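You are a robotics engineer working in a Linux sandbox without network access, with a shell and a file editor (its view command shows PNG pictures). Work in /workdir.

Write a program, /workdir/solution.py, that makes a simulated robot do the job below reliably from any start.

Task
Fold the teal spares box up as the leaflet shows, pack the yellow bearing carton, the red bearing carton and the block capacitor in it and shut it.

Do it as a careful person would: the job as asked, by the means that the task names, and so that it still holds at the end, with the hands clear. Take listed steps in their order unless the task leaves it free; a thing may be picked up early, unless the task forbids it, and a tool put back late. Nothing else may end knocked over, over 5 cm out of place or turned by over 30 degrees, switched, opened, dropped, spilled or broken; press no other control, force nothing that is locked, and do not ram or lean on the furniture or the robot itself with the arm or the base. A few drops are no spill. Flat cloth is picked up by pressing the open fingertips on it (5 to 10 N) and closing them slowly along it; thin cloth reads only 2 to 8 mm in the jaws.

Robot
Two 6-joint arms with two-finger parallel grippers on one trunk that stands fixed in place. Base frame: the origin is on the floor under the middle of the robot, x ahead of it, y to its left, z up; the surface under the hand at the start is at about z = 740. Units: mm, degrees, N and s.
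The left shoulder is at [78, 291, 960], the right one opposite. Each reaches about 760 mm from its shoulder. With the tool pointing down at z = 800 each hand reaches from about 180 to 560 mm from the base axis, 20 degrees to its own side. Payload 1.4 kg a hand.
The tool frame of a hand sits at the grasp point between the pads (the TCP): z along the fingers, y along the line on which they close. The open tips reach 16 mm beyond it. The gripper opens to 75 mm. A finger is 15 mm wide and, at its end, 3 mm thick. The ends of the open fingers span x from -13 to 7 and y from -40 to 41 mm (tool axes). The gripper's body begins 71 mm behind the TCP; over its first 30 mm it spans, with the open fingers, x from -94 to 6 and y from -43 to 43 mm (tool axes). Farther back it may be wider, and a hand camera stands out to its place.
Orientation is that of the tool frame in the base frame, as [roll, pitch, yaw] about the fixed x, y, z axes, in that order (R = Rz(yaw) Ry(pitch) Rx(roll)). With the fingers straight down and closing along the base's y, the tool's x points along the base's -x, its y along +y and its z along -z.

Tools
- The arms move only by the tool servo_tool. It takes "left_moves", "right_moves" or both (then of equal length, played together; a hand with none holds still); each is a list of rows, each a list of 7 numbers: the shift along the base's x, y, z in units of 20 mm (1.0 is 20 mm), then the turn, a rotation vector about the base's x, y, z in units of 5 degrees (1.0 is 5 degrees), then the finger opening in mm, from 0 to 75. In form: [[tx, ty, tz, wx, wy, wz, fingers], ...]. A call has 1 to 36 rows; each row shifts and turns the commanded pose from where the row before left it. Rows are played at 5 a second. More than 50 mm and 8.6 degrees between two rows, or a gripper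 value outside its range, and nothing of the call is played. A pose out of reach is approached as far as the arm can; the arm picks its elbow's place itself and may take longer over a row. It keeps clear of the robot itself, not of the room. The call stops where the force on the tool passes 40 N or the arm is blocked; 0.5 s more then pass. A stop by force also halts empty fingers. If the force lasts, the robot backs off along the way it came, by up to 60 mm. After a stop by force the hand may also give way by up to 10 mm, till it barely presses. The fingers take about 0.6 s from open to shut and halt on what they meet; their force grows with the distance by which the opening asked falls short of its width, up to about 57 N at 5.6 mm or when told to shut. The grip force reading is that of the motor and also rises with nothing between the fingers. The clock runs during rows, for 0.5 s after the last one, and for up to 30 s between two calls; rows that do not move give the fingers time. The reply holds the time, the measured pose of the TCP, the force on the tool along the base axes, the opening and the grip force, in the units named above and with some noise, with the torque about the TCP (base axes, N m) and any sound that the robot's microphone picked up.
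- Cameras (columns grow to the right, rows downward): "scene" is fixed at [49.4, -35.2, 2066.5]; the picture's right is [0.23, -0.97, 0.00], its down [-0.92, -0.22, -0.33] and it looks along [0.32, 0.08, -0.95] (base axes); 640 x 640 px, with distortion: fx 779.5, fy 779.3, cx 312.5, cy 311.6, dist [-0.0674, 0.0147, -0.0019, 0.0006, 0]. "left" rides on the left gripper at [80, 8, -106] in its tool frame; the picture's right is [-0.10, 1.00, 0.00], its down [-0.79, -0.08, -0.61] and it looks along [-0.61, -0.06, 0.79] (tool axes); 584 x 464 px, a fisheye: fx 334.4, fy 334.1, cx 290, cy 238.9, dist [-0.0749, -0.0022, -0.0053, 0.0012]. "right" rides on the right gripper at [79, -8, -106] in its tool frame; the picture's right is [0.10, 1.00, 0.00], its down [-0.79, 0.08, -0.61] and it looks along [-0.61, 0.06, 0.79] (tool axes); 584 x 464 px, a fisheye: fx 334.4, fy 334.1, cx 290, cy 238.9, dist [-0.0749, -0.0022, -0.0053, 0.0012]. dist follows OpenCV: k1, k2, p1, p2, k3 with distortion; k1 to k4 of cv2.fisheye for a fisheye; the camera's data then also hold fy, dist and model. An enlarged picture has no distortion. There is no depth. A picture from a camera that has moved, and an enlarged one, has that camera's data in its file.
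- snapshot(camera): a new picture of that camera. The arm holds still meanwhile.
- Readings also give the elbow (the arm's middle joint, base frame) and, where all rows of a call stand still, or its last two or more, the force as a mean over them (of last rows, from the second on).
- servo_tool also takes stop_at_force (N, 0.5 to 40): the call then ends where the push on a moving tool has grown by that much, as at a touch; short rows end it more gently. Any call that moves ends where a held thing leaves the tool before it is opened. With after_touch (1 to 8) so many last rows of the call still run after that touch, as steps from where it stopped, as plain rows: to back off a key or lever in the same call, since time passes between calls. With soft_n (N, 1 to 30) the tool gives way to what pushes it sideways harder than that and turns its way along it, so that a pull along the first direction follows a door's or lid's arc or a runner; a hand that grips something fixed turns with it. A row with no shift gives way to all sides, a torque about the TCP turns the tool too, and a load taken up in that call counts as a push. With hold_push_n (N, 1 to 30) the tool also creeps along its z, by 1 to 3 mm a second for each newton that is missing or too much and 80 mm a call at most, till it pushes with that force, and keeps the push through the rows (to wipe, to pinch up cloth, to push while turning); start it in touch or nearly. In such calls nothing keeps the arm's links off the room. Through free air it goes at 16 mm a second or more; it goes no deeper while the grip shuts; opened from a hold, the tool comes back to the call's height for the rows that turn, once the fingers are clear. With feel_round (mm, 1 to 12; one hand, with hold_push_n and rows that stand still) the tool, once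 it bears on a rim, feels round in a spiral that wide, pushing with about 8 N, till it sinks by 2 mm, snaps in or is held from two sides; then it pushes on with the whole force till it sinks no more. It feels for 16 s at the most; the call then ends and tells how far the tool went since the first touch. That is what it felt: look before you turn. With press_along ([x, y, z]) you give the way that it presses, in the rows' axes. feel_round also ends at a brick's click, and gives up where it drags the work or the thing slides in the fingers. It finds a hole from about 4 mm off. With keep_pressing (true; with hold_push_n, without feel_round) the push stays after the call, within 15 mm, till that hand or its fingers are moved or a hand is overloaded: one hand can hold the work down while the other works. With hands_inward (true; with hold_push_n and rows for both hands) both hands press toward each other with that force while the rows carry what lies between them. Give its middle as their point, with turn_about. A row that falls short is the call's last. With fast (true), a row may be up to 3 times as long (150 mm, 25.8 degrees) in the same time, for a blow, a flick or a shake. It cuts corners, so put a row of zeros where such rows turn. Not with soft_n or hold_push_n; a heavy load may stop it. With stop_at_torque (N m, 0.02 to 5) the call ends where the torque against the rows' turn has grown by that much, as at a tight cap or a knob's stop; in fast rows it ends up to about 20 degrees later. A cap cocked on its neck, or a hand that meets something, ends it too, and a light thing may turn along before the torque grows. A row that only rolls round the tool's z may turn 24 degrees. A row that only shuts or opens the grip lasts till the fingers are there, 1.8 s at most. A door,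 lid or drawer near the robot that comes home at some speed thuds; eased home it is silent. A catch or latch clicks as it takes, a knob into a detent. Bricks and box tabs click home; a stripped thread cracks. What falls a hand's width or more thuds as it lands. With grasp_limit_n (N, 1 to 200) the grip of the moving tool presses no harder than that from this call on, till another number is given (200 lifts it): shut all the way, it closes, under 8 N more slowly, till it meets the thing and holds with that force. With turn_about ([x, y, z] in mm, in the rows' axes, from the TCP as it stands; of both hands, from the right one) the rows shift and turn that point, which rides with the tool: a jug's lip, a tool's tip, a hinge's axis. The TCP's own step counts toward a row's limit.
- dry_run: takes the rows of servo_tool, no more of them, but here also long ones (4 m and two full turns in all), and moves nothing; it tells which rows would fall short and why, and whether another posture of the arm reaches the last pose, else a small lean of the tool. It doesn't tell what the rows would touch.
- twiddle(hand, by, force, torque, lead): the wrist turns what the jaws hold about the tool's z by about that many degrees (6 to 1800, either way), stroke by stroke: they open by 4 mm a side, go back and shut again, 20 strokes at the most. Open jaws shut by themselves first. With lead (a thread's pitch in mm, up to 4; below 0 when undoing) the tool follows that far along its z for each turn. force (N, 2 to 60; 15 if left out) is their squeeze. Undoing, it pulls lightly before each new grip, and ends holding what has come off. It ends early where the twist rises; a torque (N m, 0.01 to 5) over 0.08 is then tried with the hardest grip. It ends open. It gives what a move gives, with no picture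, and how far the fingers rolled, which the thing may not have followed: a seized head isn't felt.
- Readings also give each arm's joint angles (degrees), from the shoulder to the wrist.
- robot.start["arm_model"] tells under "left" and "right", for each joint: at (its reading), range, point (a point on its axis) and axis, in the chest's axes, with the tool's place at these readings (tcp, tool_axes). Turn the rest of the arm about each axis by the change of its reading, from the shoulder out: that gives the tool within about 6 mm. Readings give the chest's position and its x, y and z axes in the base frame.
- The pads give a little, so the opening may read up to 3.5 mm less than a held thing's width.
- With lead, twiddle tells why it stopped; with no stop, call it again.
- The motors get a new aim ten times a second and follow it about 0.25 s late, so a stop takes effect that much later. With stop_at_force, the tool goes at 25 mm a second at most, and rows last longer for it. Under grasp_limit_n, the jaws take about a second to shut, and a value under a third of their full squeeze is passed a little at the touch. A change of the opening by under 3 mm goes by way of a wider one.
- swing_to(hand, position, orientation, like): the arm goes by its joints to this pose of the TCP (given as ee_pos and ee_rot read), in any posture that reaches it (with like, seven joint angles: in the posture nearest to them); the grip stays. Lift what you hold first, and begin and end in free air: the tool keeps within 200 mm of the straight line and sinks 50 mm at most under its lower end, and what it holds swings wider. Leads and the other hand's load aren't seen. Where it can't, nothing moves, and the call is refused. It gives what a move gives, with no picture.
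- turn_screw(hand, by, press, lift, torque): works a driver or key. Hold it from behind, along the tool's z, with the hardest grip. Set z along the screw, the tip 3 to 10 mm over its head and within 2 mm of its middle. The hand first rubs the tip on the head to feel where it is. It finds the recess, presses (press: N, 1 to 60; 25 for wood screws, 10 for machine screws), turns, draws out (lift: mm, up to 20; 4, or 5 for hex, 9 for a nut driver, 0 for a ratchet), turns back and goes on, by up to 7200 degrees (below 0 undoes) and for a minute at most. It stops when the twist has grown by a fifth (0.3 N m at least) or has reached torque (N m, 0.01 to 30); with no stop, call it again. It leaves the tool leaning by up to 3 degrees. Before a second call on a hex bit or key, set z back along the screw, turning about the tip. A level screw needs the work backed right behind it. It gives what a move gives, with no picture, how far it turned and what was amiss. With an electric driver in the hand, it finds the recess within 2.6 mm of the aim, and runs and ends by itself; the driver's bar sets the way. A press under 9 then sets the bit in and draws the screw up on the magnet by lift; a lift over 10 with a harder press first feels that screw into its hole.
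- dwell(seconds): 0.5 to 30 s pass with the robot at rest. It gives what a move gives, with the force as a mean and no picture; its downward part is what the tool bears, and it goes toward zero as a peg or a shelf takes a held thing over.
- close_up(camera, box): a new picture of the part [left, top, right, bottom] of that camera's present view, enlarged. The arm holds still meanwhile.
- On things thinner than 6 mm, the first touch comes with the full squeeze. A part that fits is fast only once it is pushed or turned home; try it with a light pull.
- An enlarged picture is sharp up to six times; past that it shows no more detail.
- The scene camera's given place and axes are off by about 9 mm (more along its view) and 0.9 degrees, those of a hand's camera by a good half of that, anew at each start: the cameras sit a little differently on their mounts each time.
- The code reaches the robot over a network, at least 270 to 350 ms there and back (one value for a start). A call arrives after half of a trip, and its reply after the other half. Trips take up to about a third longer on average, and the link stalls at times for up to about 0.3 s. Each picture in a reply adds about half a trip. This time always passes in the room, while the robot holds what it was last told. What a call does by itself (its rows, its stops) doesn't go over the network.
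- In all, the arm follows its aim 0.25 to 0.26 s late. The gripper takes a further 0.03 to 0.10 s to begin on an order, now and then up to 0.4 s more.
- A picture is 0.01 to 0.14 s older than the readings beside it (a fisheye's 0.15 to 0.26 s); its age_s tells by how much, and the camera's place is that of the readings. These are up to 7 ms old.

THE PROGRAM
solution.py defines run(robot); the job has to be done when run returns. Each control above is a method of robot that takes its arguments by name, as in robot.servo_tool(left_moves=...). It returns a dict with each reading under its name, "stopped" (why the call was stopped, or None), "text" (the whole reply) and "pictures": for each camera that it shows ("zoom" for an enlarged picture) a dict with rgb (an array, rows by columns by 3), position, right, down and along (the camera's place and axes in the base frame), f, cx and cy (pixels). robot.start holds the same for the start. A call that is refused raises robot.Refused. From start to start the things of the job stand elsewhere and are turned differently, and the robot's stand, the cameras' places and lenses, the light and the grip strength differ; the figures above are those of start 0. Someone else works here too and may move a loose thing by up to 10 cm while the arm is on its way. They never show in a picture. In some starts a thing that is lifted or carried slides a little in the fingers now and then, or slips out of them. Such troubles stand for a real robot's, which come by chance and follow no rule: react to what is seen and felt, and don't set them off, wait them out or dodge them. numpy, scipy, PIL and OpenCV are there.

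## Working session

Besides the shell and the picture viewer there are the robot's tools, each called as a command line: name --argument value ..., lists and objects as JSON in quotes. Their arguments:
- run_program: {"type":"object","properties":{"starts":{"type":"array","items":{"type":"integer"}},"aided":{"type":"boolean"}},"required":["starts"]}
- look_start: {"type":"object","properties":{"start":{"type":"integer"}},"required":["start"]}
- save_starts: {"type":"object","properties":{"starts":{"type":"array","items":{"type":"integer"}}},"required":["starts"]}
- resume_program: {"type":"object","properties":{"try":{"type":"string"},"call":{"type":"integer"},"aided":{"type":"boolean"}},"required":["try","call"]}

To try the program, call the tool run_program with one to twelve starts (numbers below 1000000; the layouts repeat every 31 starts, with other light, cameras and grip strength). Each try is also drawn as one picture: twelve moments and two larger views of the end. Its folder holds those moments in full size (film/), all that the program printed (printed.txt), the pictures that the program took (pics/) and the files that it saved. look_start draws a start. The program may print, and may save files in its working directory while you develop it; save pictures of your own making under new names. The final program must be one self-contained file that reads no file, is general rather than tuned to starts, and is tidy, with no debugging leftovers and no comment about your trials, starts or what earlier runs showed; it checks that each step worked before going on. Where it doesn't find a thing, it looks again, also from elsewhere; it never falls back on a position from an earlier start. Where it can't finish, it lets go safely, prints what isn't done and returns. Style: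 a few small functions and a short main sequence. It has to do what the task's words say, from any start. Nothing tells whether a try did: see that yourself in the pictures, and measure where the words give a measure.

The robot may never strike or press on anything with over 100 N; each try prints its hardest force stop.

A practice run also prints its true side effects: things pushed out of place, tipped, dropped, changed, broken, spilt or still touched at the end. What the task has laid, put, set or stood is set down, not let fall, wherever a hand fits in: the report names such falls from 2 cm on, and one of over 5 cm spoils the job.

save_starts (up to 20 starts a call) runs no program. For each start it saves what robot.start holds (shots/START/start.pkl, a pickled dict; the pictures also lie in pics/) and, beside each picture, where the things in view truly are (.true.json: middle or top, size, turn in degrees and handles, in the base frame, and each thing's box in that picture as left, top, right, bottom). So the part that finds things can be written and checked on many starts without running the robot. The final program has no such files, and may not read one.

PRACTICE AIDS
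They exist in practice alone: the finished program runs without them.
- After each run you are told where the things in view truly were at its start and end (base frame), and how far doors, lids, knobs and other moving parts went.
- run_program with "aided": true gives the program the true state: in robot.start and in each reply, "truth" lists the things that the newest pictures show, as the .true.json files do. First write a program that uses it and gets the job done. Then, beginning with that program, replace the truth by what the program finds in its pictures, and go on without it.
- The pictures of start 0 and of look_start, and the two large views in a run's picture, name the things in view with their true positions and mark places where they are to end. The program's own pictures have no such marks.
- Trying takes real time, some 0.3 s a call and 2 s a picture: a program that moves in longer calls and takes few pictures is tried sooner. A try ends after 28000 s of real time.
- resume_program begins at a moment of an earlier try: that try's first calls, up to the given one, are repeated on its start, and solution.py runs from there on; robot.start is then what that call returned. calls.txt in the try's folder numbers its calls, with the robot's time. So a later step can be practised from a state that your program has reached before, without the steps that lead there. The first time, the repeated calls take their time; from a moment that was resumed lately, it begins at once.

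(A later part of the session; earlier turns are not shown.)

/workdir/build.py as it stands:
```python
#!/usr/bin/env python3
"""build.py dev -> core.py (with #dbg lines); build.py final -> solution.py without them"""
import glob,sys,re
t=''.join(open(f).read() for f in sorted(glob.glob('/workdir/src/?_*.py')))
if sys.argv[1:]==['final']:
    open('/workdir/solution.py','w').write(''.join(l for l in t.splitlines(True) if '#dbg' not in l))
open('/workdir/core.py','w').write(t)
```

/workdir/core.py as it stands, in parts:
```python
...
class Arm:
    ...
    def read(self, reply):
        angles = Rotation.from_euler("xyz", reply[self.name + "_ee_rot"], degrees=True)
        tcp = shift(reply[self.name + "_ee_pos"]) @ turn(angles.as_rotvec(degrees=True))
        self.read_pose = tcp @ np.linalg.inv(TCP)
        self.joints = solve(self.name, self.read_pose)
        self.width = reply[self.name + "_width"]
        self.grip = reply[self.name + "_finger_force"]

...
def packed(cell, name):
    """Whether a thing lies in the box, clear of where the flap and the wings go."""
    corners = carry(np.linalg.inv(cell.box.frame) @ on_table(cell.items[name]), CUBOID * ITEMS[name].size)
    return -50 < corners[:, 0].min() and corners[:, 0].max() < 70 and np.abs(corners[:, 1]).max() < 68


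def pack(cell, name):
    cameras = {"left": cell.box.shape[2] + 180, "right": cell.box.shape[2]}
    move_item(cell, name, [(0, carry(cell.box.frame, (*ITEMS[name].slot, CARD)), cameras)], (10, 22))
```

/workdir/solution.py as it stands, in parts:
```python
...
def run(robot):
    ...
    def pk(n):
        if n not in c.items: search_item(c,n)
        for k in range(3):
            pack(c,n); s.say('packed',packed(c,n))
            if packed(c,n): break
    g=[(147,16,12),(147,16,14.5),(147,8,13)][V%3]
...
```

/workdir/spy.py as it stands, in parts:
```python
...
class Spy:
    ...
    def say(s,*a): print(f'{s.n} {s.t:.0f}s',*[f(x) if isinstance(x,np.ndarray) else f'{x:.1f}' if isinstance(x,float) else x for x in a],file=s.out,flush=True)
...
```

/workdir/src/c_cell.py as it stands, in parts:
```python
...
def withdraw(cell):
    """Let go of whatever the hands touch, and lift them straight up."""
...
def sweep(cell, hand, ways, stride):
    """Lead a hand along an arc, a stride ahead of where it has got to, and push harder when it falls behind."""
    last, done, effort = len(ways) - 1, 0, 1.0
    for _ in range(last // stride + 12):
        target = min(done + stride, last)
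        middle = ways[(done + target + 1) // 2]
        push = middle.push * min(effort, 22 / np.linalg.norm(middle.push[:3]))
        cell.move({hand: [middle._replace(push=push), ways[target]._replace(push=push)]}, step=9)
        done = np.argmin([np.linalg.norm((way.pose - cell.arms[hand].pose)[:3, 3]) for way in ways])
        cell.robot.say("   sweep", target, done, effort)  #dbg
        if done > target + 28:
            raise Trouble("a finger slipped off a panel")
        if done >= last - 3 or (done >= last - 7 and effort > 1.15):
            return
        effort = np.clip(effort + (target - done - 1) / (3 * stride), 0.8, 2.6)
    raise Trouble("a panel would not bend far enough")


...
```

```bash
cd /workdir; cat sh.py | head -40; cut -c1-260 runs/032_start53/out.txt
```

```text
#!/usr/bin/env python3
"""sh.py run_start from [to] [-l]: compact view of out.txt"""
import sys,re
L=open(f'runs/{sys.argv[1]}/out.txt').read().splitlines(); a=[x for x in sys.argv[2:] if x[0]!='-']
def at(k): 
    if k.isdigit(): return next((i for i,l in enumerate(L) if l.split()[:1] and l.split()[0].isdigit() and int(l.split()[0])>=int(k)),len(L))
    return next((i for i,l in enumerate(L) if l.endswith('===== '+k)),len(L))
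i=at(a[0]) if a else 0; j=at(a[1])+1 if len(a)>1 else len(L); prev={}; out=[]
for l in L[i:j]:
    if re.search(r'look [lr]  |film',l) and '-l' not in sys.argv: continue
    if l.startswith(' '):
        continue
    if 'sweep' in l and out: out[-1]+=' S'+'/'.join(l.split()[3:]); continue
    l=re.sub(r' \d+s +\.?','',l,count=1); l=l.replace('-0 ','0 ').replace('-0]','0]').replace(' w0','')
    if 'look' not in l:
        def same(m):
            k,v=m.group(1),m.group(2)
            if prev.get(k)==v: return ''
            prev[k]=v; return m.group(0)
        l=re.sub(r' (\w+)=(-?\d+)',same,l); l=re.sub(r' (box)(\(.*?\))',same,l)
        l=re.sub(r' ([lr])(\[[^]]*\] e\[[^]]*\])',same,l)
    out.append(re.sub(' +',' ',l)[:230])
print('\n'.join(out))
281 636s   . r[265 1 60] e[1 1 -1] w67 l[-207 -5 146] e[-0 -2 1] w75 box(356,76,1,-84,t0) rlw=97 llw=95 wt=80 fw=90 iw=99 rfe=90 lfe=90 rbe=88   
282 636s look r  170 7 [358.6 84.8 -82.7] off [2.1 -0.7 0.1 -2.0 2.6 5.3] fw=86 wt=90 iw=90 flap=-2 ls=88 lfe=90 lbe=89 lw=93 rs=88 rfe=90 rbe=87 rw=96
283 638s   . r[265 -1 11] e[1 -1 0] w67 box(356,76,1,-84,t0) rlw=97 llw=95 wt=80 fw=90 iw=99 rfe=90 lfe=90 rbe=88   
284 640s   . r[265 -0 5] e[0 -0 3] w67 F[0 0 -18] box(356,76,1,-84,t0) rlw=97 llw=95 wt=80 fw=90 iw=99 rfe=90 lfe=90 rbe=88   
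284 640s    felt [-0.1 -0.4 2.7] [0.1 0.0 0.3]
285 642s   . r[264 0 5] e[-0 0 1] w67 F[0 0 -23] box(356,76,1,-84,t0) rlw=97 llw=95 wt=80 fw=90 iw=99 rfe=90 lfe=90 rbe=88   
286 644s   . r[262 0 5] e[-0 0 1] w61 F[-1 -0 -23] box(356,75,1,-84,t0) rlw=97 llw=95 wt=80 fw=90 iw=99 rfe=90 lfe=90 rbe=88   
287 646s   . r[258 -2 16] e[-1 -2 1] w57 F[-6 -0 -25] box(356,76,1,-84,t0) lf=33 rlw=97 llw=95 wt=80 fw=90 rbe=88 lbe=88 iw=99 rfe=90   
288 649s   . r[259 -2 59] e[-2 -2 -1] w75 box(356,77,1,-84,t0) lf=12 rlw=97 llw=95 wt=80 fw=90 iw=99 rfe=90 lfe=90 rbe=88   
289 656s   . r[305 -2 63] e[1 -2 1] w0 l[141 -0 65] e[1 -0 -0] w0 box(356,77,1,-84,t0) lf=12 rbe=88 lbe=88 rlw=97 llw=95 rs=89 ls=89 wt=80 iw=99   
290 656s look l  98 32 [360.6 83.8 -82.8] off [2.2 0.8 -1.2 3.0 -0.7 1.1] fw=86 wt=90 iw=90 flap=9 ls=88 lfe=90 lbe=87 lw=94 rs=88 rfe=90 rbe=85 rw=97
291 658s   . l[140 -2 9] e[0 -2 -2] w0 box(356,77,1,-84,t0) lf=12 rbe=88 lbe=88 rlw=97 llw=95 rs=89 ls=89 iw=99 wt=80   
292 661s   . l[142 -2 5] e[2 -2 2] w0 F[0 0 -20] box(356,77,0,-84,t0) lf=12 rbe=88 lbe=88 rlw=97 llw=95 rs=89 ls=89 iw=99 wt=80   
293 661s look r  149 2 [360.2 83.6 -83.1] off [1.9 -0.7 0.0 -1.8 2.6 5.3] fw=86 wt=90 iw=90 flap=10 ls=87 lfe=90 lbe=87 lw=94 rs=88 rfe=90 rbe=85 rw=97
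294 664s   . r[305 -2 10] e[1 -2 1] w0 l[142 -1 5] e[2 -3 2] w0 F[0 0 -20] box(356,77,1,-84,t0) lf=12 rbe=88 lbe=88 rlw=97 llw=95 rs=89 ls=89 iw=99 wt=80   
295 665s   . r[304 -1 2] e[0 -1 2] w0 F[0 0 -2] l[142 -1 5] e[3 -3 2] w0 F[0 0 -20] box(356,77,1,-84,t0) lf=12 rbe=88 lbe=88 rlw=97 llw=95 rs=89 ls=89 iw=99 wt=80   
296 669s   . r[289 -2 16] e[-6 -2 7] w0 F[-15 -0 0] l[144 -2 5] e[4 -3 3] w0 F[8 0 -20] box(356,77,1,-84,t0) lf=32 rbe=88 lbe=88 rlw=97 llw=95 rs=89 ls=89 iw=99 wt=80   
297 670s   . r[255 -2 34] e[-37 -2 18] w0 F[-17 -0 -1] l[144 -2 5] e[4 -3 3] w0 F[8 0 -20] box(356,77,1,-84,t0) lf=96 rbe=88 lbe=88 rlw=97 llw=95 rs=89 ls=89 iw=99 wt=80   
297 670s    sweep 11 65 1.0
297 670s TROUBLE a finger slipped off a panel
298 670s film
299 675s   . l[144 -3 84] e[0 -0 -1] w16 r[251 -4 84] e[-4 -2 -1] w16 box(354,90,1,-84,t0) lf=65 rlw=97 llw=95 rbe=88 lbe=88 rs=89 ls=89 wt=80 iw=99   
299 675s ===== flap
300 682s   . l[-207 -4 161] e[2 1 1] w75 r[368 -74 148] e[0 1 3] w74 box(354,90,1,-84,t0) wt=80 fw=90 iw=99 lfe=90 rfe=90 lf=65 rlw=97 ls=89 rs=89 llw=95   
301 682s    spot yellow bearing carton left 92.1 [328.8 338.6 117.0] [335 324 748 118 0]
301 682s move yellow bearing carton left 10 58.3 [328.4 96.9 747.3]
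302 686s   . l[-258 -1 67] e[-1 -1 0] w75 r[368 -74 148] e[0 1 3] w74 box(354,90,1,-84,t0) wt=80 fw=90 iw=99 lfe=90 rfe=90 lf=65 rlw=97 ls=89 rs=89 llw=95   
303 686s    spot yellow bearing carton left 95.8 [329.6 337.8 30.0] [335 324 748 118 0]
304 688s   . l[-257 -1 32] e[-1 -1 2] w75 box(354,90,1,-84,t0) fw=90 wt=80 iw=99 lfe=90 rfe=90 lf=65 rlw=97 ls=89 rs=89 llw=95   
305 690s   . l[-256 -1 5] e[-0 -1 1] w75 box(354,90,1,-84,t0) fw=90 wt=80 iw=99 lfe=90 rfe=90 lf=65 rlw=97 ls=89 rs=89 llw=95   
306 694s   . l[-256 -2 4] e[-0 -2 -0] w39 box(354,90,1,-84,t0) fw=90 wt=80 iw=99 lfe=90 rfe=90 lf=65 rlw=97 ls=89 rs=89 llw=95   
307 697s   . l[-17 -31 86] e[-0 -1 1] w39 box(354,90,1,-84,t0) wt=80 rs=89 iw=99 rfe=90 fw=90 rbe=88 lfe=90 ls=89 lbe=88 lf=65   
308 699s   . l[-17 -31 22] e[-0 -1 -1] w39 box(354,90,1,-84,t0) rs=89 iw=99 rfe=90 wt=80 fw=90 rbe=88 lfe=90 ls=89 lbe=88   
309 702s   . l[-17 -32 7] e[-0 -2 -0] w39 F[0 0 -3] box(354,90,0,-84,t0) rs=89 iw=99 rfe=90 fw=90 wt=80 rbe=88 lfe=90 ls=89 lbe=88   
310 704s   . l[-17 -31 70] e[0 -1 1] w52 box(354,90,0,-84,t0) rs=89 wt=80 iw=99 rfe=90 fw=90 rbe=88 lfe=90 ls=89 lbe=88 lf=65   
311 706s   . l[-17 -31 71] e[0 -1 2] w75 r[368 -75 148] e[1 1 3] w74 box(354,90,0,-84,t0) rs=89 wt=80 iw=99 rfe=90 fw=90 rbe=88 lfe=90 ls=89 lbe=88 lf=65   
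312 706s    spot yellow bearing carton left 84.5 [328.7 92.9 9.0] [325 89 751 95 0]
312 706s packed True
312 706s ===== yellow
313 711s   . l[-207 -5 161] e[1 0 1] w75 r[368 -75 148] e[1 1 3] w74 box(354,90,0,-84,t0) wt=80 fw=90 iw=99 lfe=90 rfe=90 lf=65 rlw=97 ls=89 rs=89 llw=95   
314 711s    spot red bearing carton left 0 [0.0 0.0 0.0] [542 443 748 139 0]
315 714s   . l[-48 -22 159] e[2 2 -1] w75 r[368 -75 148] e[1 0 3] w74 box(354,90,0,-84,t0) wt=80 iw=99 fw=90 rfe=90 rs=89 lfe=90 ls=89 rbe=88 lbe=88 lf=65   
316 714s    spot red bearing carton left 45.5 [528.8 443.5 45.0] [542 443 748 139 0]
317 718s   . l[-277 75 160] e[2 0 -0] w75 r[368 -75 148] e[1 0 3] w74 box(354,90,0,-84,t0) lf=65 wt=80 rlw=97 lfe=90 fw=90 iw=99 rfe=90 llw=95 ls=89   
318 718s    spot red bearing carton left 85.8 [531.9 462.6 42.0] [542 443 748 139 0]
318 718s move red bearing carton left 22 -78.0 [387.9 104.1 748.6]
319 722s   . l[-356 211 66] e[-0 -6 -2] w75 r[368 -75 148] e[1 0 3] w74 box(354,90,0,-84,t0) lf=65 rlw=97 llw=95 lfe=90 wt=80 fw=90 rbe=88 iw=99   
320 722s    spot red bearing carton left 97.9 [529.2 467.6 141.0] [542 443 748 139 0]
321 724s   . l[-360 212 32] e[1 -2 -0] w75 box(354,90,0,-84,t0) lf=65 rlw=97 llw=95 lfe=90 fw=90 wt=80 rbe=88 iw=99   
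322 726s   . l[-361 212 6] e[-0 -2 0] w75 box(354,90,0,-84,t0) lf=65 rlw=97 llw=95 lfe=90 fw=90 rbe=88 wt=80 iw=99   
323 729s   . l[-362 213 4] e[-1 -1 -2] w42 box(354,90,0,-84,t0) lf=65 rlw=97 llw=95 lfe=90 fw=90 rbe=88 wt=80 iw=99   
324 736s   . l[-17 26 84] e[0 -4 -1] w42 box(354,90,0,-84,t0) wt=80 ls=89 iw=99 lfe=90 fw=90 lbe=88 rfe=90 rs=89 rbe=88 lf=65   
325 738s   . l[-17 28 22] e[-0 -2 -3] w42 box(354,90,0,-84,t0) ls=89 lfe=90 iw=99 wt=80 fw=90 lbe=88 rfe=90 rs=89 rbe=88   
326 741s   . l[-16 28 11] e[1 -2 3] w42 F[0 0 -3] box(354,90,0,-84,t0) ls=89 lfe=90 iw=99 fw=90 wt=80 lbe=88 rfe=90 rs=89 rbe=88   
327 744s   . l[-15 27 69] e[2 -3 -1] w55 box(354,90,0,-84,t0) ls=89 wt=80 lfe=90 iw=99 fw=90 lbe=88 rfe=90 rs=89 rbe=88 lf=65   
328 745s   . l[-15 28 69] e[2 -2 -1] w75 r[368 -75 148] e[1 -0 3] w74 box(354,90,0,-84,t0) ls=89 wt=80 lfe=90 iw=99 fw=90 lbe=88 rfe=90 rs=89 rbe=88 lf=65   
329 745s    spot red bearing carton left 76.5 [388.9 99.6 102.0] [384 94 751 5 0]
329 745s packed True
329 745s ===== red
329 745s move block capacitor right 10 68.1 [364.7 46.9 747.3]
330 750s   . r[404 -109 69] e[-0 -0 3] w74 l[-207 -4 147] e[1 1 2] w75 box(354,90,0,-84,t0) wt=80 fw=90 iw=99 lfe=90 rfe=90 lf=65 rlw=97 ls=89 rs=89 lbe=88   
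331 750s    spot block capacitor right 80.9 [303.9 -330.2 78.0] [287 -333 750 82 0]
332 753s   . r[405 -107 31] e[1 -1 0] w74 box(354,90,0,-84,t0) wt=80 fw=90 iw=99 lfe=90 rfe=90 lf=65 rlw=97 ls=89 rs=89 llw=95   
333 755s   . r[403 -109 4] e[-1 -3 -0] w74 box(354,90,0,-84,t0) wt=80 fw=90 iw=99 lfe=90 rfe=90 lf=65 rlw=97 ls=89 rs=89 llw=95   
334 760s   . r[403 -110 3] e[-1 -4 -1] w0 box(354,90,0,-84,t0) wt=80 fw=90 iw=99 lfe=90 rfe=90 lf=65 rlw=97 ls=89 rs=89 llw=95   
334 760s TROUBLE the block capacitor was not gripped
335 760s film
336 763s   . l[-206 -3 150] e[1 1 2] w75 r[403 -110 85] e[-0 -0 0] w16 box(354,90,0,-84,t0) wt=80 fw=90 iw=99 lfe=90 rfe=90 lf=65 rlw=97 ls=89 rs=89 lbe=88   
```

View /workdir/runs/032_start53/film.png

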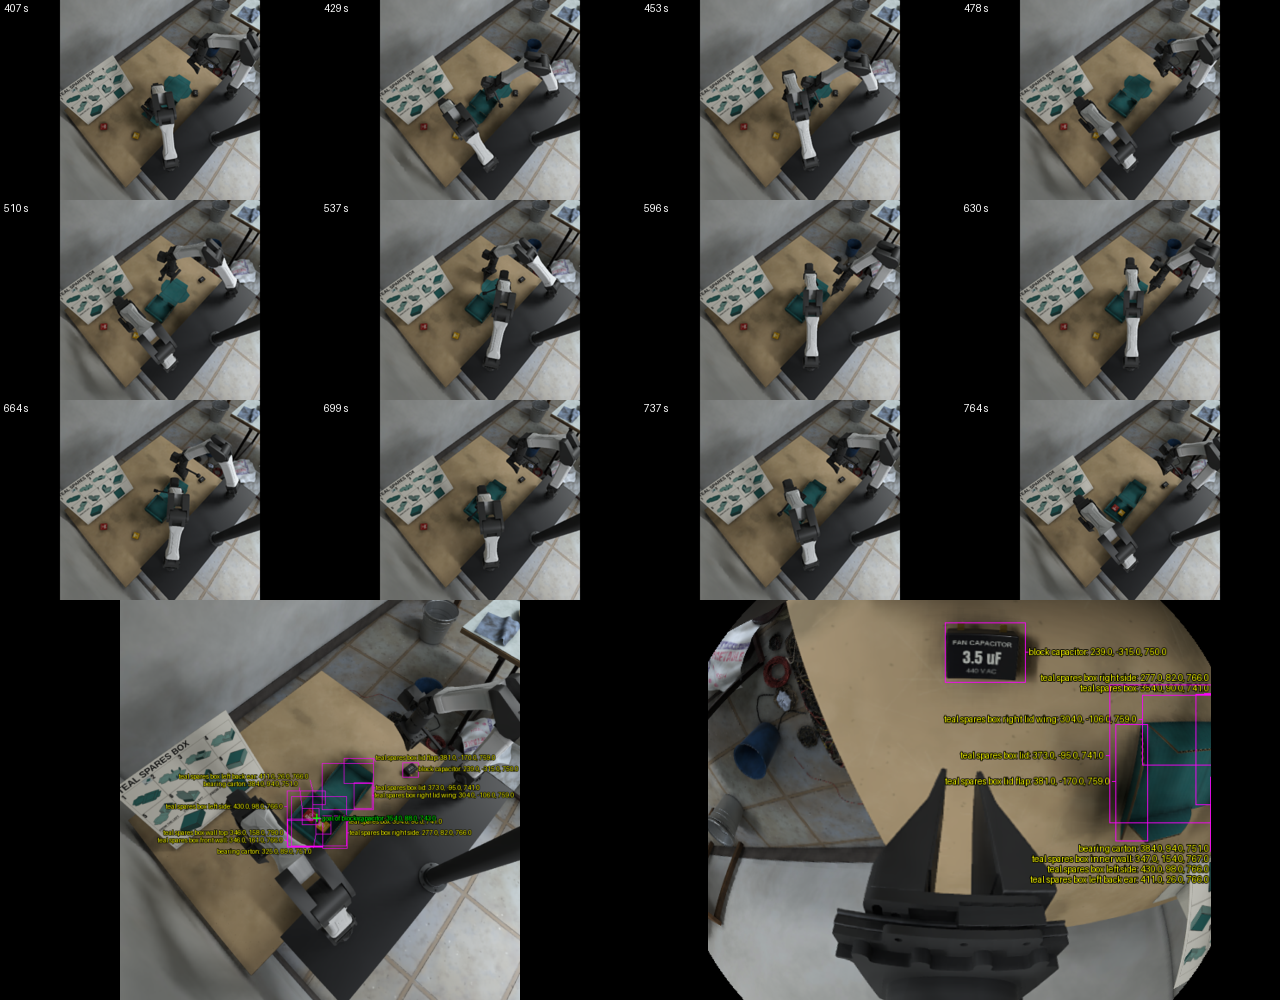

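```bash
cd /workdir; for f in runs/02[3-9]*/out.txt runs/03*/out.txt; do awk -v f=$f '/sweep/{ if ($5-$4>12) {print f": "substr(prev,1,170); print "      "$0} } {prev=$0}' $f; done | head -60
```

```text
runs/023_start22/out.txt: 77 142s   . l[0 112 25] e[0 -10 3] w0 F[-0 -14 -1] r[5 -110 29] e[5 12 7] w0 F[-0 14 -1] box(379,-63,0,-32,t0) ls=38 rs=42   
      77 142s    sweep 11 24 1.0
runs/023_start22/out.txt: 81 148s   . l[-8 60 35] e[-8 -15 -5] w0 F[-0 -3 -1] r[7 -62 41] e[7 13 1] w0 F[0 3 -1] box(349,-107,1,-29,t0) ls=20 rs=66   
      81 148s    sweep 69 83 0.8
runs/023_start53/out.txt: 78 144s   . l[-12 61 27] e[-12 -55 -2] w0 F[0 -11 -1] r[19 -74 45] e[19 43 16] w0 F[-0 11 -1] box(388,-45,1,-31,t0) rs=16   
      78 144s    sweep 22 78 1.0
runs/023_start82/out.txt: 55 107s   . r[199 51 30] e[-1 -15 -3] w0 F[-0 -6 -3] l[195 -15 0] e[-6 14 -3] w0 F[0 6 -20] box(363,61,1,-83,t0) llw=127   
      55 107s    sweep 77 95 1.2
runs/023_start82/out.txt: 113 229s   . r[221 -1 26] e[-70 -1 10] w0 F[-17 -0 -1] l[198 -24 5] e[59 -25 2] w0 F[17 0 -20] box(362,34,1,-85,t0) rlw=93 llw=79   
      113 229s    sweep 11 103 1.0
runs/024_start113/out.txt: 47 90s   . l[-75 4 77] e[8 4 -0] w45 F[3 -0 -1] r[38 0 4] e[-4 -0 1] w0 F[-2 0 -22] box(363,63,0,-82,t0)   
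      47 90s    sweep 18 31 1.0
runs/024_start113/out.txt: 49 93s   . l[-60 3 44] e[-3 3 -10] w45 F[1 -0 -5] r[38 0 3] e[-3 -1 1] w0 F[-0 0 -22] box(363,63,0,-82,t0)   
      49 93s    sweep 79 94 0.8
runs/024_start113/out.txt: 50 96s   . l[-67 -1 26] e[-13 -1 -11] w40 F[-2 0 -4] r[40 -0 3] e[-2 -1 0] w0 F[1 -0 -22] box(363,63,0,-82,t0)   
      50 96s    sweep 112 150 0.8
runs/024_start113/out.txt: 82 162s   . r[196 103 25] e[-4 -7 6] w0 F[-0 -15 -1] l[200 -24 6] e[0 1 4] w0 F[0 8 -20] box(360,63,1,-85,t0) llw=51   
      82 162s    sweep 11 25 1.0
runs/024_start22/out.txt: 213 404s   . l[-59 4 65] e[8 4 -5] w44 F[3 -0 -4] r[37 0 5] e[-1 -0 2] w0 F[-2 0 -22] box(356,37,0,-83,t0) rbe=76 lfe=73 lbe=75 rfe=76 rs=84 ls=81   
      213 404s    sweep 48 63 0.8
runs/024_start22/out.txt: 214 406s   . l[-61 3 44] e[-4 3 -10] w44 F[1 -0 -5] r[37 1 5] e[-1 0 3] w0 F[-0 0 -22] box(356,37,0,-83,t0) lfe=74 rbe=76 rfe=76 lbe=75 rs=84 ls=83   
      214 406s    sweep 81 95 0.8
runs/024_start22/out.txt: 215 408s   . l[-68 -0 27] e[-14 -0 -10] w40 F[-2 0 -4] r[37 1 5] e[-1 1 3] w0 F[1 -0 -22] box(356,37,0,-83,t0) lfe=70 rfe=76 rbe=76 lbe=75 rs=84 ls=81   
      215 408s    sweep 113 150 0.8
runs/024_start22/out.txt: 271 525s   . r[215 -16 47] e[15 94 29] w0 F[-0 15 -1] l[204 26 6] e[4 -2 3] w0 F[0 -8 -20] box(357,38,1,-83,t0) llw=92 rlw=9 lbe=75 rbe=76 ls=78 rs=84 lfe=73 rfe=76   
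      271 525s    sweep 11 103 1.0
runs/024_start22/out.txt: 292 574s   . r[286 -0 23] e[-6 -0 7] w0 F[-17 0 -1] l[140 -1 1] e[0 1 -1] w0 F[8 -0 -20] box(356,37,1,-83,t0) lf=45 rbe=76 lbe=75 llw=91 rlw=9 rs=84 ls=78 rfe=76 lfe=73  
      292 574s    sweep 11 24 1.0
runs/024_start53/out.txt: 83 151s   . r[-1 -115 31] e[-1 7 9] w0 F[-0 14 -1] l[-0 47 4] e[-1 -2 1] w0 F[0 -7 -20] box(379,-46,0,-28,t0) ls=81 rs=44   
      83 151s    sweep 11 25 1.0
runs/024_start82/out.txt: 51 99s   . l[-61 5 64] e[7 5 -5] w45 F[3 -0 -4] r[37 -0 4] e[-4 -1 1] w0 F[-2 0 -22] box(364,62,0,-82,t0)   
      51 99s    sweep 48 62 0.8
runs/024_start82/out.txt: 52 100s   . l[-59 3 42] e[-3 3 -12] w45 F[1 -0 -5] r[37 -1 4] e[-4 -2 1] w0 F[-0 0 -22] box(364,62,0,-82,t0)   
      52 100s    sweep 80 99 0.8
runs/024_start82/out.txt: 53 102s   . l[-68 -1 23] e[-14 -1 -12] w38 F[-2 0 -4] r[38 -2 3] e[-3 -3 1] w0 F[1 -0 -22] box(364,62,0,-82,t0)   
      53 102s    sweep 117 150 0.8
runs/024_start82/out.txt: 92 184s   . r[199 98 29] e[-1 -12 10] w0 F[-0 -15 -1] l[200 -28 6] e[-1 1 3] w0 F[0 8 -20] box(360,63,1,-85,t0) llw=62   
      92 184s    sweep 11 34 1.0
runs/024_start82/out.txt: 93 186s   . r[197 75 28] e[-3 -19 -7] w0 F[-0 -5 -1] l[200 -29 6] e[-1 0 4] w0 F[0 3 -20] box(360,63,1,-85,t0) llw=97   
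      93 186s    sweep 45 69 0.8
runs/024_start82/out.txt: 150 308s   . r[252 1 31] e[-39 1 15] w0 F[-17 0 -1] l[143 -3 3] e[-1 -2 0] w0 F[8 -0 -20] box(360,71,1,-84,t0) lf=104 rlw=93 llw=87   
      150 308s    sweep 11 69 1.0
runs/025_start113/out.txt: 53 101s   . l[-72 -3 28] e[-17 -3 -5] w37 F[-3 0 -4] r[34 -4 2] e[-1 -2 -1] w0 F[1 -0 -22] box(361,52,0,-82,t0) fw=124 wt=2 iw=13   
      53 101s    sweep 121 150 0.8
runs/025_start82/out.txt: 63 117s   . l[-60 0 35] e[-7 0 -6] w42 F[-1 0 -5] r[38 -3 4] e[-3 -3 2] w0 F[1 -0 -22] box(362,62,0,-81,t0) fw=132 wt=3 iw=14   
      63 117s    sweep 103 121 0.8
runs/026_start20/out.txt: 241 481s   . l[-70 -2 12] e[-16 -2 -24] w39 F[-7 0 -14] r[37 -3 3] e[-1 -3 0] w0 F[3 -0 -22] box(360,56,0,-79,t0) fw=90 iw=125 wt=35 lfe=90 rfe=90 rbe=76 lbe=74 rs=87 ls=
      241 481s    sweep 113 150 2.6
runs/026_start51/out.txt: 232 473s   . l[-63 1 26] e[-9 1 -11] w40 F[-6 0 -14] r[37 -5 2] e[2 -5 -0] w0 F[3 -0 -22] box(361,44,0,-77,t0) fw=89 wt=29 iw=115 lfe=90 rfe=90 rbe=77 lbe=76 rs=85 ls=85 
      232 473s    sweep 112 147 2.5
runs/027_start53/out.txt: 41 81s   . r[-2 -116 33] e[-2 6 10] w0 F[0 14 -1] l[0 7 4] e[-0 -3 1] w0 F[-0 -7 -20] box(389,-71,0,-46,t0) rs=45   
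      41 81s    sweep 11 24 1.0
runs/027_start82/out.txt: 41 88s   . r[-1 -115 34] e[-1 6 11] w0 F[-0 14 -1] l[-3 9 4] e[-3 -1 1] w0 F[0 -7 -20] box(392,-46,0,-41,t0) rs=47   
      41 88s    sweep 11 26 1.0
runs/028_start22/out.txt: 41 84s   . r[-2 -113 35] e[-2 9 12] w0 F[0 14 -1] l[1 7 4] e[0 -3 2] w0 F[-0 -7 -20] box(394,-69,0,-45,t0) rs=51   
      41 84s    sweep 11 29 1.0
runs/028_start22/out.txt: 42 86s   . r[3 -91 45] e[3 14 5] w0 F[0 5 -1] l[1 8 4] e[0 -2 1] w0 F[-0 -3 -20] box(394,-69,0,-45,t0) rs=80   
      42 86s    sweep 40 55 0.8
runs/028_start22/out.txt: 183 445s   . l[-79 0 72] e[8 0 4] w45 F[4 -0 -2] r[35 1 6] e[2 2 3] w0 F[-2 0 -22] box(362,28,0,-83,t0) iw=13 wt=26 rbe=89 fw=91 lbe=88 lfe=91 rfe=90 rs=86 ls=86   
      183 445s    sweep 18 32 1.0
```

```bash
cd /workdir; sed -i 's/if done > target + 28:/if done > target + 70:/' src/c_cell.py; ./build.py; python3 - <<'E'
s=open('solution.py').read()
s=s.replace("""            pack(c,n); s.say('packed',packed(c,n))
""","""            try: pack(c,n)
            except Trouble as e: s.say('T',e); withdraw(c)
            s.say('packed',packed(c,n))
""")
open('solution.py','w').write(s)
E
```

```text
(no output)
```

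resume_program --try "031_start53" --call 280 --aided true

```text
start 53: the program ran to its end; ended at 880 s after 104 calls; force stops 0; side effects: none; picture: runs/033_start53/film.png
truly, at the start (base frame, mm): teal spares box middle [483.0, 2.0, 741.0], turned -157.0 degrees; bearing carton middle [335.0, 324.0, 748.0], turned 118.0 degrees; teal spares box inside top [484.0, 0.0, 743.0], turned -157.0 degrees; bearing carton middle [542.0, 443.0, 748.0], turned -41.0 degrees; block capacitor middle [280.0, -210.0, 750.0], turned 137.0 degrees; teal spares box right side middle [391.0, -38.0, 741.0], turned to -0.0 degrees (shut 90.0, open 0.0); teal spares box right back ear middle [428.0, -125.0, 741.0], turned to 0.0 degrees (shut 90.0, open 0.0); teal spares box right front ear middle [353.0, 52.0, 741.0], turned to -0.0 degrees (shut 90.0, open 0.0); teal spares box inner wall middle [425.0, 140.0, 741.0], turned to 0.0 degrees (shut 90.0, open 0.0); teal spares box right lid wing middle [474.0, -208.0, 741.0], turned to 0.0 degrees (shut 90.0, open 0.0); teal spares box wall top middle [435.0, 115.0, 741.0], turned to -0.0 degrees (shut 90.0, open 0.0); teal spares box back wall middle [521.0, -86.0, 741.0], turned to -0.0 degrees (shut 90.0, open 0.0); teal spares box front wall middle [446.0, 90.0, 741.0], turned to -0.0 degrees (shut 90.0, open 0.0); teal spares box lid middle [556.0, -170.0, 741.0], turned to 0.0 degrees (shut 90.0, open 0.0); teal spares box left front ear middle [538.0, 131.0, 741.0], turned to -0.0 degrees (shut 90.0, open 0.0); teal spares box left side middle [576.0, 41.0, 741.0], turned to -0.0 degrees (shut 90.0, open 0.0)
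truly, at the end (base frame, mm): teal spares box middle [357.0, 73.0, 741.0], turned -174.0 degrees; bearing carton middle [327.0, 85.0, 751.0], turned 95.0 degrees; teal spares box inside top [357.0, 71.0, 743.0], turned -174.0 degrees; bearing carton middle [384.0, 92.0, 751.0], turned -175.0 degrees; block capacitor middle [361.0, 34.0, 753.0], turned 90.0 degrees; teal spares box wall top middle [350.0, 141.0, 790.0], turned to 80.6 degrees (shut 90.0, open 0.0); teal spares box inner wall middle [350.0, 137.0, 767.0], turned to 98.5 degrees (shut 90.0, open 0.0); teal spares box front wall middle [350.0, 144.0, 766.0], turned to 89.5 degrees (shut 90.0, open 0.0); teal spares box right front ear middle [303.0, 136.0, 766.0], turned to 89.6 degrees (shut 90.0, open 0.0); teal spares box right side middle [281.0, 65.0, 766.0], turned to 89.3 degrees (shut 90.0, open 0.0); teal spares box left side middle [433.0, 80.0, 766.0], turned to 89.1 degrees (shut 90.0, open 0.0); teal spares box right back ear middle [315.0, -1.0, 766.0], turned to 88.2 degrees (shut 90.0, open 0.0); teal spares box left back ear middle [414.0, 9.0, 766.0], turned to 88.0 degrees (shut 90.0, open 0.0); teal spares box back wall middle [367.0, -23.0, 741.0], turned to -0.0 degrees (shut 90.0, open 0.0); teal spares box right lid wing middle [306.0, -118.0, 773.0], turned to 96.6 degrees (shut 90.0, open 0.0); teal spares box lid middle [376.0, -111.0, 755.0], turned to 11.7 degrees (shut 90.0, open 0.0)
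truly, parts that move: teal spares box right side turns from 90 (shut) to 0 (open) degrees: -0 at the start, -0 to 89.4 on the way, 89.3 at the end; teal spares box right back ear turns from 90 (shut) to 0 (open) degrees: 0 at the start, 0 to 88.2 on the way, 88.2 at the end; teal spares box right front ear turns from 90 (shut) to 0 (open) degrees: -0 at the start, -0 to 89.6 on the way, 89.6 at the end; teal spares box inner wall turns from 90 (shut) to 0 (open) degrees: 0 at the start, 0 to 99.6 on the way, 98.5 at the end; teal spares box right lid wing turns from 90 (shut) to 0 (open) degrees: 0 at the start, 0 to 96.7 on the way, 96.6 at the end; teal spares box wall top turns from 90 (shut) to 0 (open) degrees: -0 at the start, -0 to 80.9 on the way, 80.6 at the end; teal spares box back wall turns from 90 (shut) to 0 (open) degrees: -0 at the start, -0.1 to 0.1 on the way, -0 at the end; teal spares box front wall turns from 90 (shut) to 0 (open) degrees: -0 at the start, -0 to 90 on the way, 89.5 at the end
```

```bash
cd /workdir; ./sh.py 033_start53 280 | cut -c1-200
```

```text
281 r[266 0 60] e[2 0 -1] w67 l[-207 -5 147] e[0 -2 2] w75 box(356,76,1,-84,t0) rlw=97 llw=95 wt=80 fw=90 iw=99 rfe=90 rbe=88 lbe=88 
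283 r[265 -1 11] e[1 -1 0] w67 lfe=90 
284 r[265 0 5] e[1 0 3] w67 F[0 0 -18] 
284felt [-0.0 -0.9 3.0] [-0.2 -0.1 0.6]
285 r[266 0 5] e[1 0 0] w67 F[0 0 -23] 
286 r[263 0 5] e[0 0 0] w61 F[-1 0 -23] box(356,75,1,-84,t0) 
287 r[259 -2 17] e[-1 -2 1] w57 F[-6 0 -25] lf=34 
288 r[259 -3 59] e[-1 -3 -1] w74 box(356,76,1,-84,t0) lf=12 
289 r[304 -2 62] e[0 -2 0] l[140 -1 64] e[0 -1 0] rs=89 ls=89 
291 l[140 -1 10] e[0 -1 -2] 
292 l[140 -3 4] e[0 -3 1] F[0 0 -20] 
294 r[304 -2 10] e[0 -2 1] l[141 -2 5] e[1 -3 2] F[0 0 -20] 
295 r[304 -2 2] e[0 -2 2] F[0 0 -2] l[141 -1 5] e[1 -3 2] F[0 0 -20] 
296 r[289 -2 15] e[-5 -2 6] F[-15 0 0] l[143 -2 5] e[3 -4 2] F[8 0 -20] lf=31 
297 r[257 -3 32] e[-34 -3 16] F[-17 0 -1] l[143 -2 5] e[3 -3 2] F[8 0 -20] lf=90  S11/63/1.0
298 r[236 1 35] e[-12 1 4] F[-4 0 -1] l[142 -2 5] e[3 -3 2] F[2 0 -20] lf=122  S74/86/0.8
299 r[225 1 23] e[-8 1 0] F[-3 0 -3] l[142 -3 5] e[3 -4 2] F[2 0 -20] lf=149  S97/103/0.8
300 r[220 1 11] e[-6 1 -1] F[-2 0 -4] l[141 -1 5] e[2 -3 2] F[1 0 -20] lf=171  S114/117/0.8
301 r[220 1 10] F[-1 0 -7] l[141 -1 5] F[1 0 -20] lf=172 
302 r[220 1 10] F[-1 0 -7] l[141 -1 5] F[1 0 -20] 
303 r[220 1 10] e[-4 1 2] F[-1 0 -7] l[141 -1 5] e[2 -2 2] F[1 0 -20] 
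304 r[275 0 71] e[-3 0 1] l[141 -1 4] e[2 -2 2] F[0 0 -20] lf=104 
305 l[142 -2 64] e[0 -1 -1] box(357,75,1,-84,t0) 
307===== flap
308 l[-210 -3 161] e[0 2 1] w75 r[366 -80 144] e[-1 -4 -1] w75 
309spot yellow bearing carton left 91.6 [328.0 339.0 117.0] [335 324 748 118 0]
309move yellow bearing carton left 10 58.3 [328.4 95.9 747.3]
310 l[-258 -1 65] e[0 -1 -1] w75 r[365 -80 144] e[-1 -4 -1] w75 
311spot yellow bearing carton left 95.5 [328.9 338.2 120.0] [335 324 748 118 0]
312 l[-257 0 29] e[0 -1 -1] w75 
313 l[-257 0 4] e[1 0 0] w75 
314 l[-257 -2 3] e[1 -2 -2] w39 
315 l[-18 -30 84] e[-1 0 -1] w39 
316 l[-17 -31 22] e[0 -1 -1] w39 
317 l[-17 -31 6] e[0 -1 -1] w39 F[0 0 -3] box(357,75,0,-84,t0) 
318 l[-17 -30 69] e[0 0 0] w52 
319 l[-17 -29 70] e[0 1 0] w75 r[366 -80 144] e[-1 -4 -1] w75 
320spot yellow bearing carton left 80.7 [330.5 91.9 12.0] [327 88 751 95 0]
320packed True
320===== yellow
321 l[-209 -4 163] e[0 1 3] w75 w75 
322spot red bearing carton left 0 [0.0 0.0 0.0] [542 443 748 139 0]
323 l[-50 -26 159] e[1 -2 -1] w75 w75 
324spot red bearing carton left 48.1 [529.1 445.1 135.0] [542 443 748 139 0]
325 l[-281 75 164] e[-1 1 4] w75 w75 
326spot red bearing carton left 89.4 [530.6 463.4 45.0] [542 443 748 139 0]
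326move red bearing carton left 22 -81.8 [387.9 103.3 748.6]
327 l[-358 218 67] e[-1 2 -1] w75 r[366 -80 144] e[0 -4 -1] w75 
328spot red bearing carton left 97.1 [528.9 467.6 141.0] [542 443 748 139 0]
329 l[-361 215 32] e[1 1 0] w75 
330 l[-361 215 7] e[0 0 1] w75 
331 l[-362 214 4] e[-1 -1 -2] w43 
332 l[-16 29 85] e[1 -1 0] w43 
333 l[-17 28 23] e[0 -2 -1] w43 
334 l[-17 28 6] e[0 -2 -2] w43 F[0 0 -3] 
335 l[-16 28 70] e[1 -2 0] w56 
336 l[-15 29 72] e[2 -1 1] w75 r[366 -80 144] e[0 -5 -1] w75 
337spot red bearing carton left 74.5 [388.9 100.0 102.0] [384 94 751 5 0]
337packed True
337===== red
337move block capacitor right 10 68.1 [364.8 46.0 747.3]
338 r[404 -114 63] e[0 -4 -4] w75 l[-210 -4 146] e[0 1 1] w75 
339spot block capacitor right 79.8 [304.7 -330.6 78.0] [287 -333 750 82 0]
340 r[404 -108 27] e[0 -2 -4] w75 
341 r[403 -108 4] e[0 -2 -1] w75 
342 r[403 -108 3] e[0 -3 -1] 
342T the block capacitor was not gripped
343 l[-211 -3 148] e[-1 1 1] w75 r[404 -109 85] e[1 0 0] w16 
343packed False
343move block capacitor right 10 71.6 [364.8 46.0 747.3]
344 r[404 -108 64] e[0 -3 -3] w75 l[-211 -3 148] e[-1 2 3] w75 
345spot block capacitor right 87.3 [254.9 -312.2 81.0] [239 -315 750 82 0]
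346 r[379 -155 65] e[-1 -2 -2] w75 l[-210 -3 148] e[-1 2 3] w75 
347spot block capacitor right 90.0 [251.3 -309.4 84.0] [239 -315 750 82 0]
348 r[375 -159 28] e[-1 -3 -2] w75 
349 r[374 -159 2] e[-1 -3 -2] w75 
350 r[374 -160 2] e[-2 -3 -3] w34 
351 r[35 -2 82] e[-2 -2 -3] w34 
352 r[37 -3 21] e[0 -3 -3] w34 
353 r[38 -3 10] e[1 -3 3] w34 F[0 0 -3] 
354 r[37 -1 69] e[0 -1 -1] w46 
355 r[36 -1 69] e[-1 -1 0] w75 w75 
356spot block capacitor right 79.6 [363.2 53.8 81.0] [361 36 753 89 0]
356packed True
356===== block
357 r[233 -3 82] e[-1 -3 -1] w60 l[-66 0 75] e[2 0 -1] w36 
359 l[-66 -1 27] e[2 -1 2] w36 
360 l[-67 -1 24] e[1 -1 -2] w9 F[0 0 -4] box(357,72,0,-84,t0) iw=100 wt=81 
362 r[237 -3 19] e[1 -3 -3] w60 l[-69 0 24] e[1 0 -2] w9 F[0 0 -4] 
363 r[235 -3 14] e[0 -3 1] w59 F[0 0 -2] w9 F[0 0 -4] 
364 r[234 -3 13] e[9 -3 0] w60 F[-3 0 -1] l[-69 -1 24] e[1 -1 -2] w9 F[2 0 -4] box(357,71,0,-84,t0) 
365 r[222 -5 41] e[2 -5 -3] w60 F[-4 0 0] l[-69 0 24] e[1 0 -2] w9 F[2 0 -4] box(357,72,1,-85,t0) lid=5  S10/9/1.0
366 r[216 -5 67] e[4 -5 -2] w60 F[-4 0 0] w9 F[2 0 -4] lid=10  S19/18/1.0
367 r[205 -5 91] e[6 -5 -3] w60 F[-3 0 0] w9 F[2 0 -4] lid=15  S28/26/1.0
368 r[191 -4 110] e[5 -4 -3] w60 F[-3 0 0] w9 F[1 0 -4] box(357,72,0,-84,t0) lid=26  S36/34/1.0
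369 r[171 -3 130] e[3 -3 0] w60 F[-2 0 1] l[-69 0 24] e[0 0 -2] w9 F[1 0 -4] box(357,73,0,-84,t0) lid=39  S44/43/1.1
370 r[143 1 153] e[-4 1 6] w59 F[-1 0 1] l[-70 0 24] e[0 0 -2] w9 F[1 0 -4] box(357,73,1,-84,t0) lf=103  S53/55/1.1
371 r[106 -1 167] e[-6 -1 5] w59 F[-1 0 1] w9 F[1 0 -4]  S65/67/1.0
372 r[69 -1 176] e[-7 -1 3] w59 F[-1 0 0] l[-70 -1 24] e[0 -1 -2] w9 F[1 0 -4] box(357,73,0,-84,t0)  S77/79/0.9
373 r[33 -1 179] e[-6 -1 1] w59 F[-1 0 0] w9 F[1 0 -4]  S89/89/0.8
374 r[1 -9 162] e[-6 -9 -6] w59 F[-2 0 -2] l[-69 -1 24] e[1 -1 -2] w9 F[1 0 -4] box(357,73,1,-84,t0) 
376 l[-179 -1 70] e[2 -1 -1] w36 box(357,73,0,-84,t0) iw=98 lid=12 
377 r[-14 -9 155] e[-4 -9 -6] w59 F[-2 0 -2]  S10/13/1.0
378 r[-32 -8 138] e[0 -8 -8] w59 F[-1 0 -2]  S23/26/0.9
379 r[-45 -8 117] e[3 -8 -10] w59 F[0 0 -2]  S36/40/0.8
380 r[-56 -8 91] e[6 -8 -12] w59 F[0 0 -2]  S50/55/0.8
381 r[-57 -8 61] e[12 -8 -14] w59 F[1 0 -2]  S65/72/0.8
383 r[-56 -10 123] e[1 -2 -2] w59 
384===== shut
```

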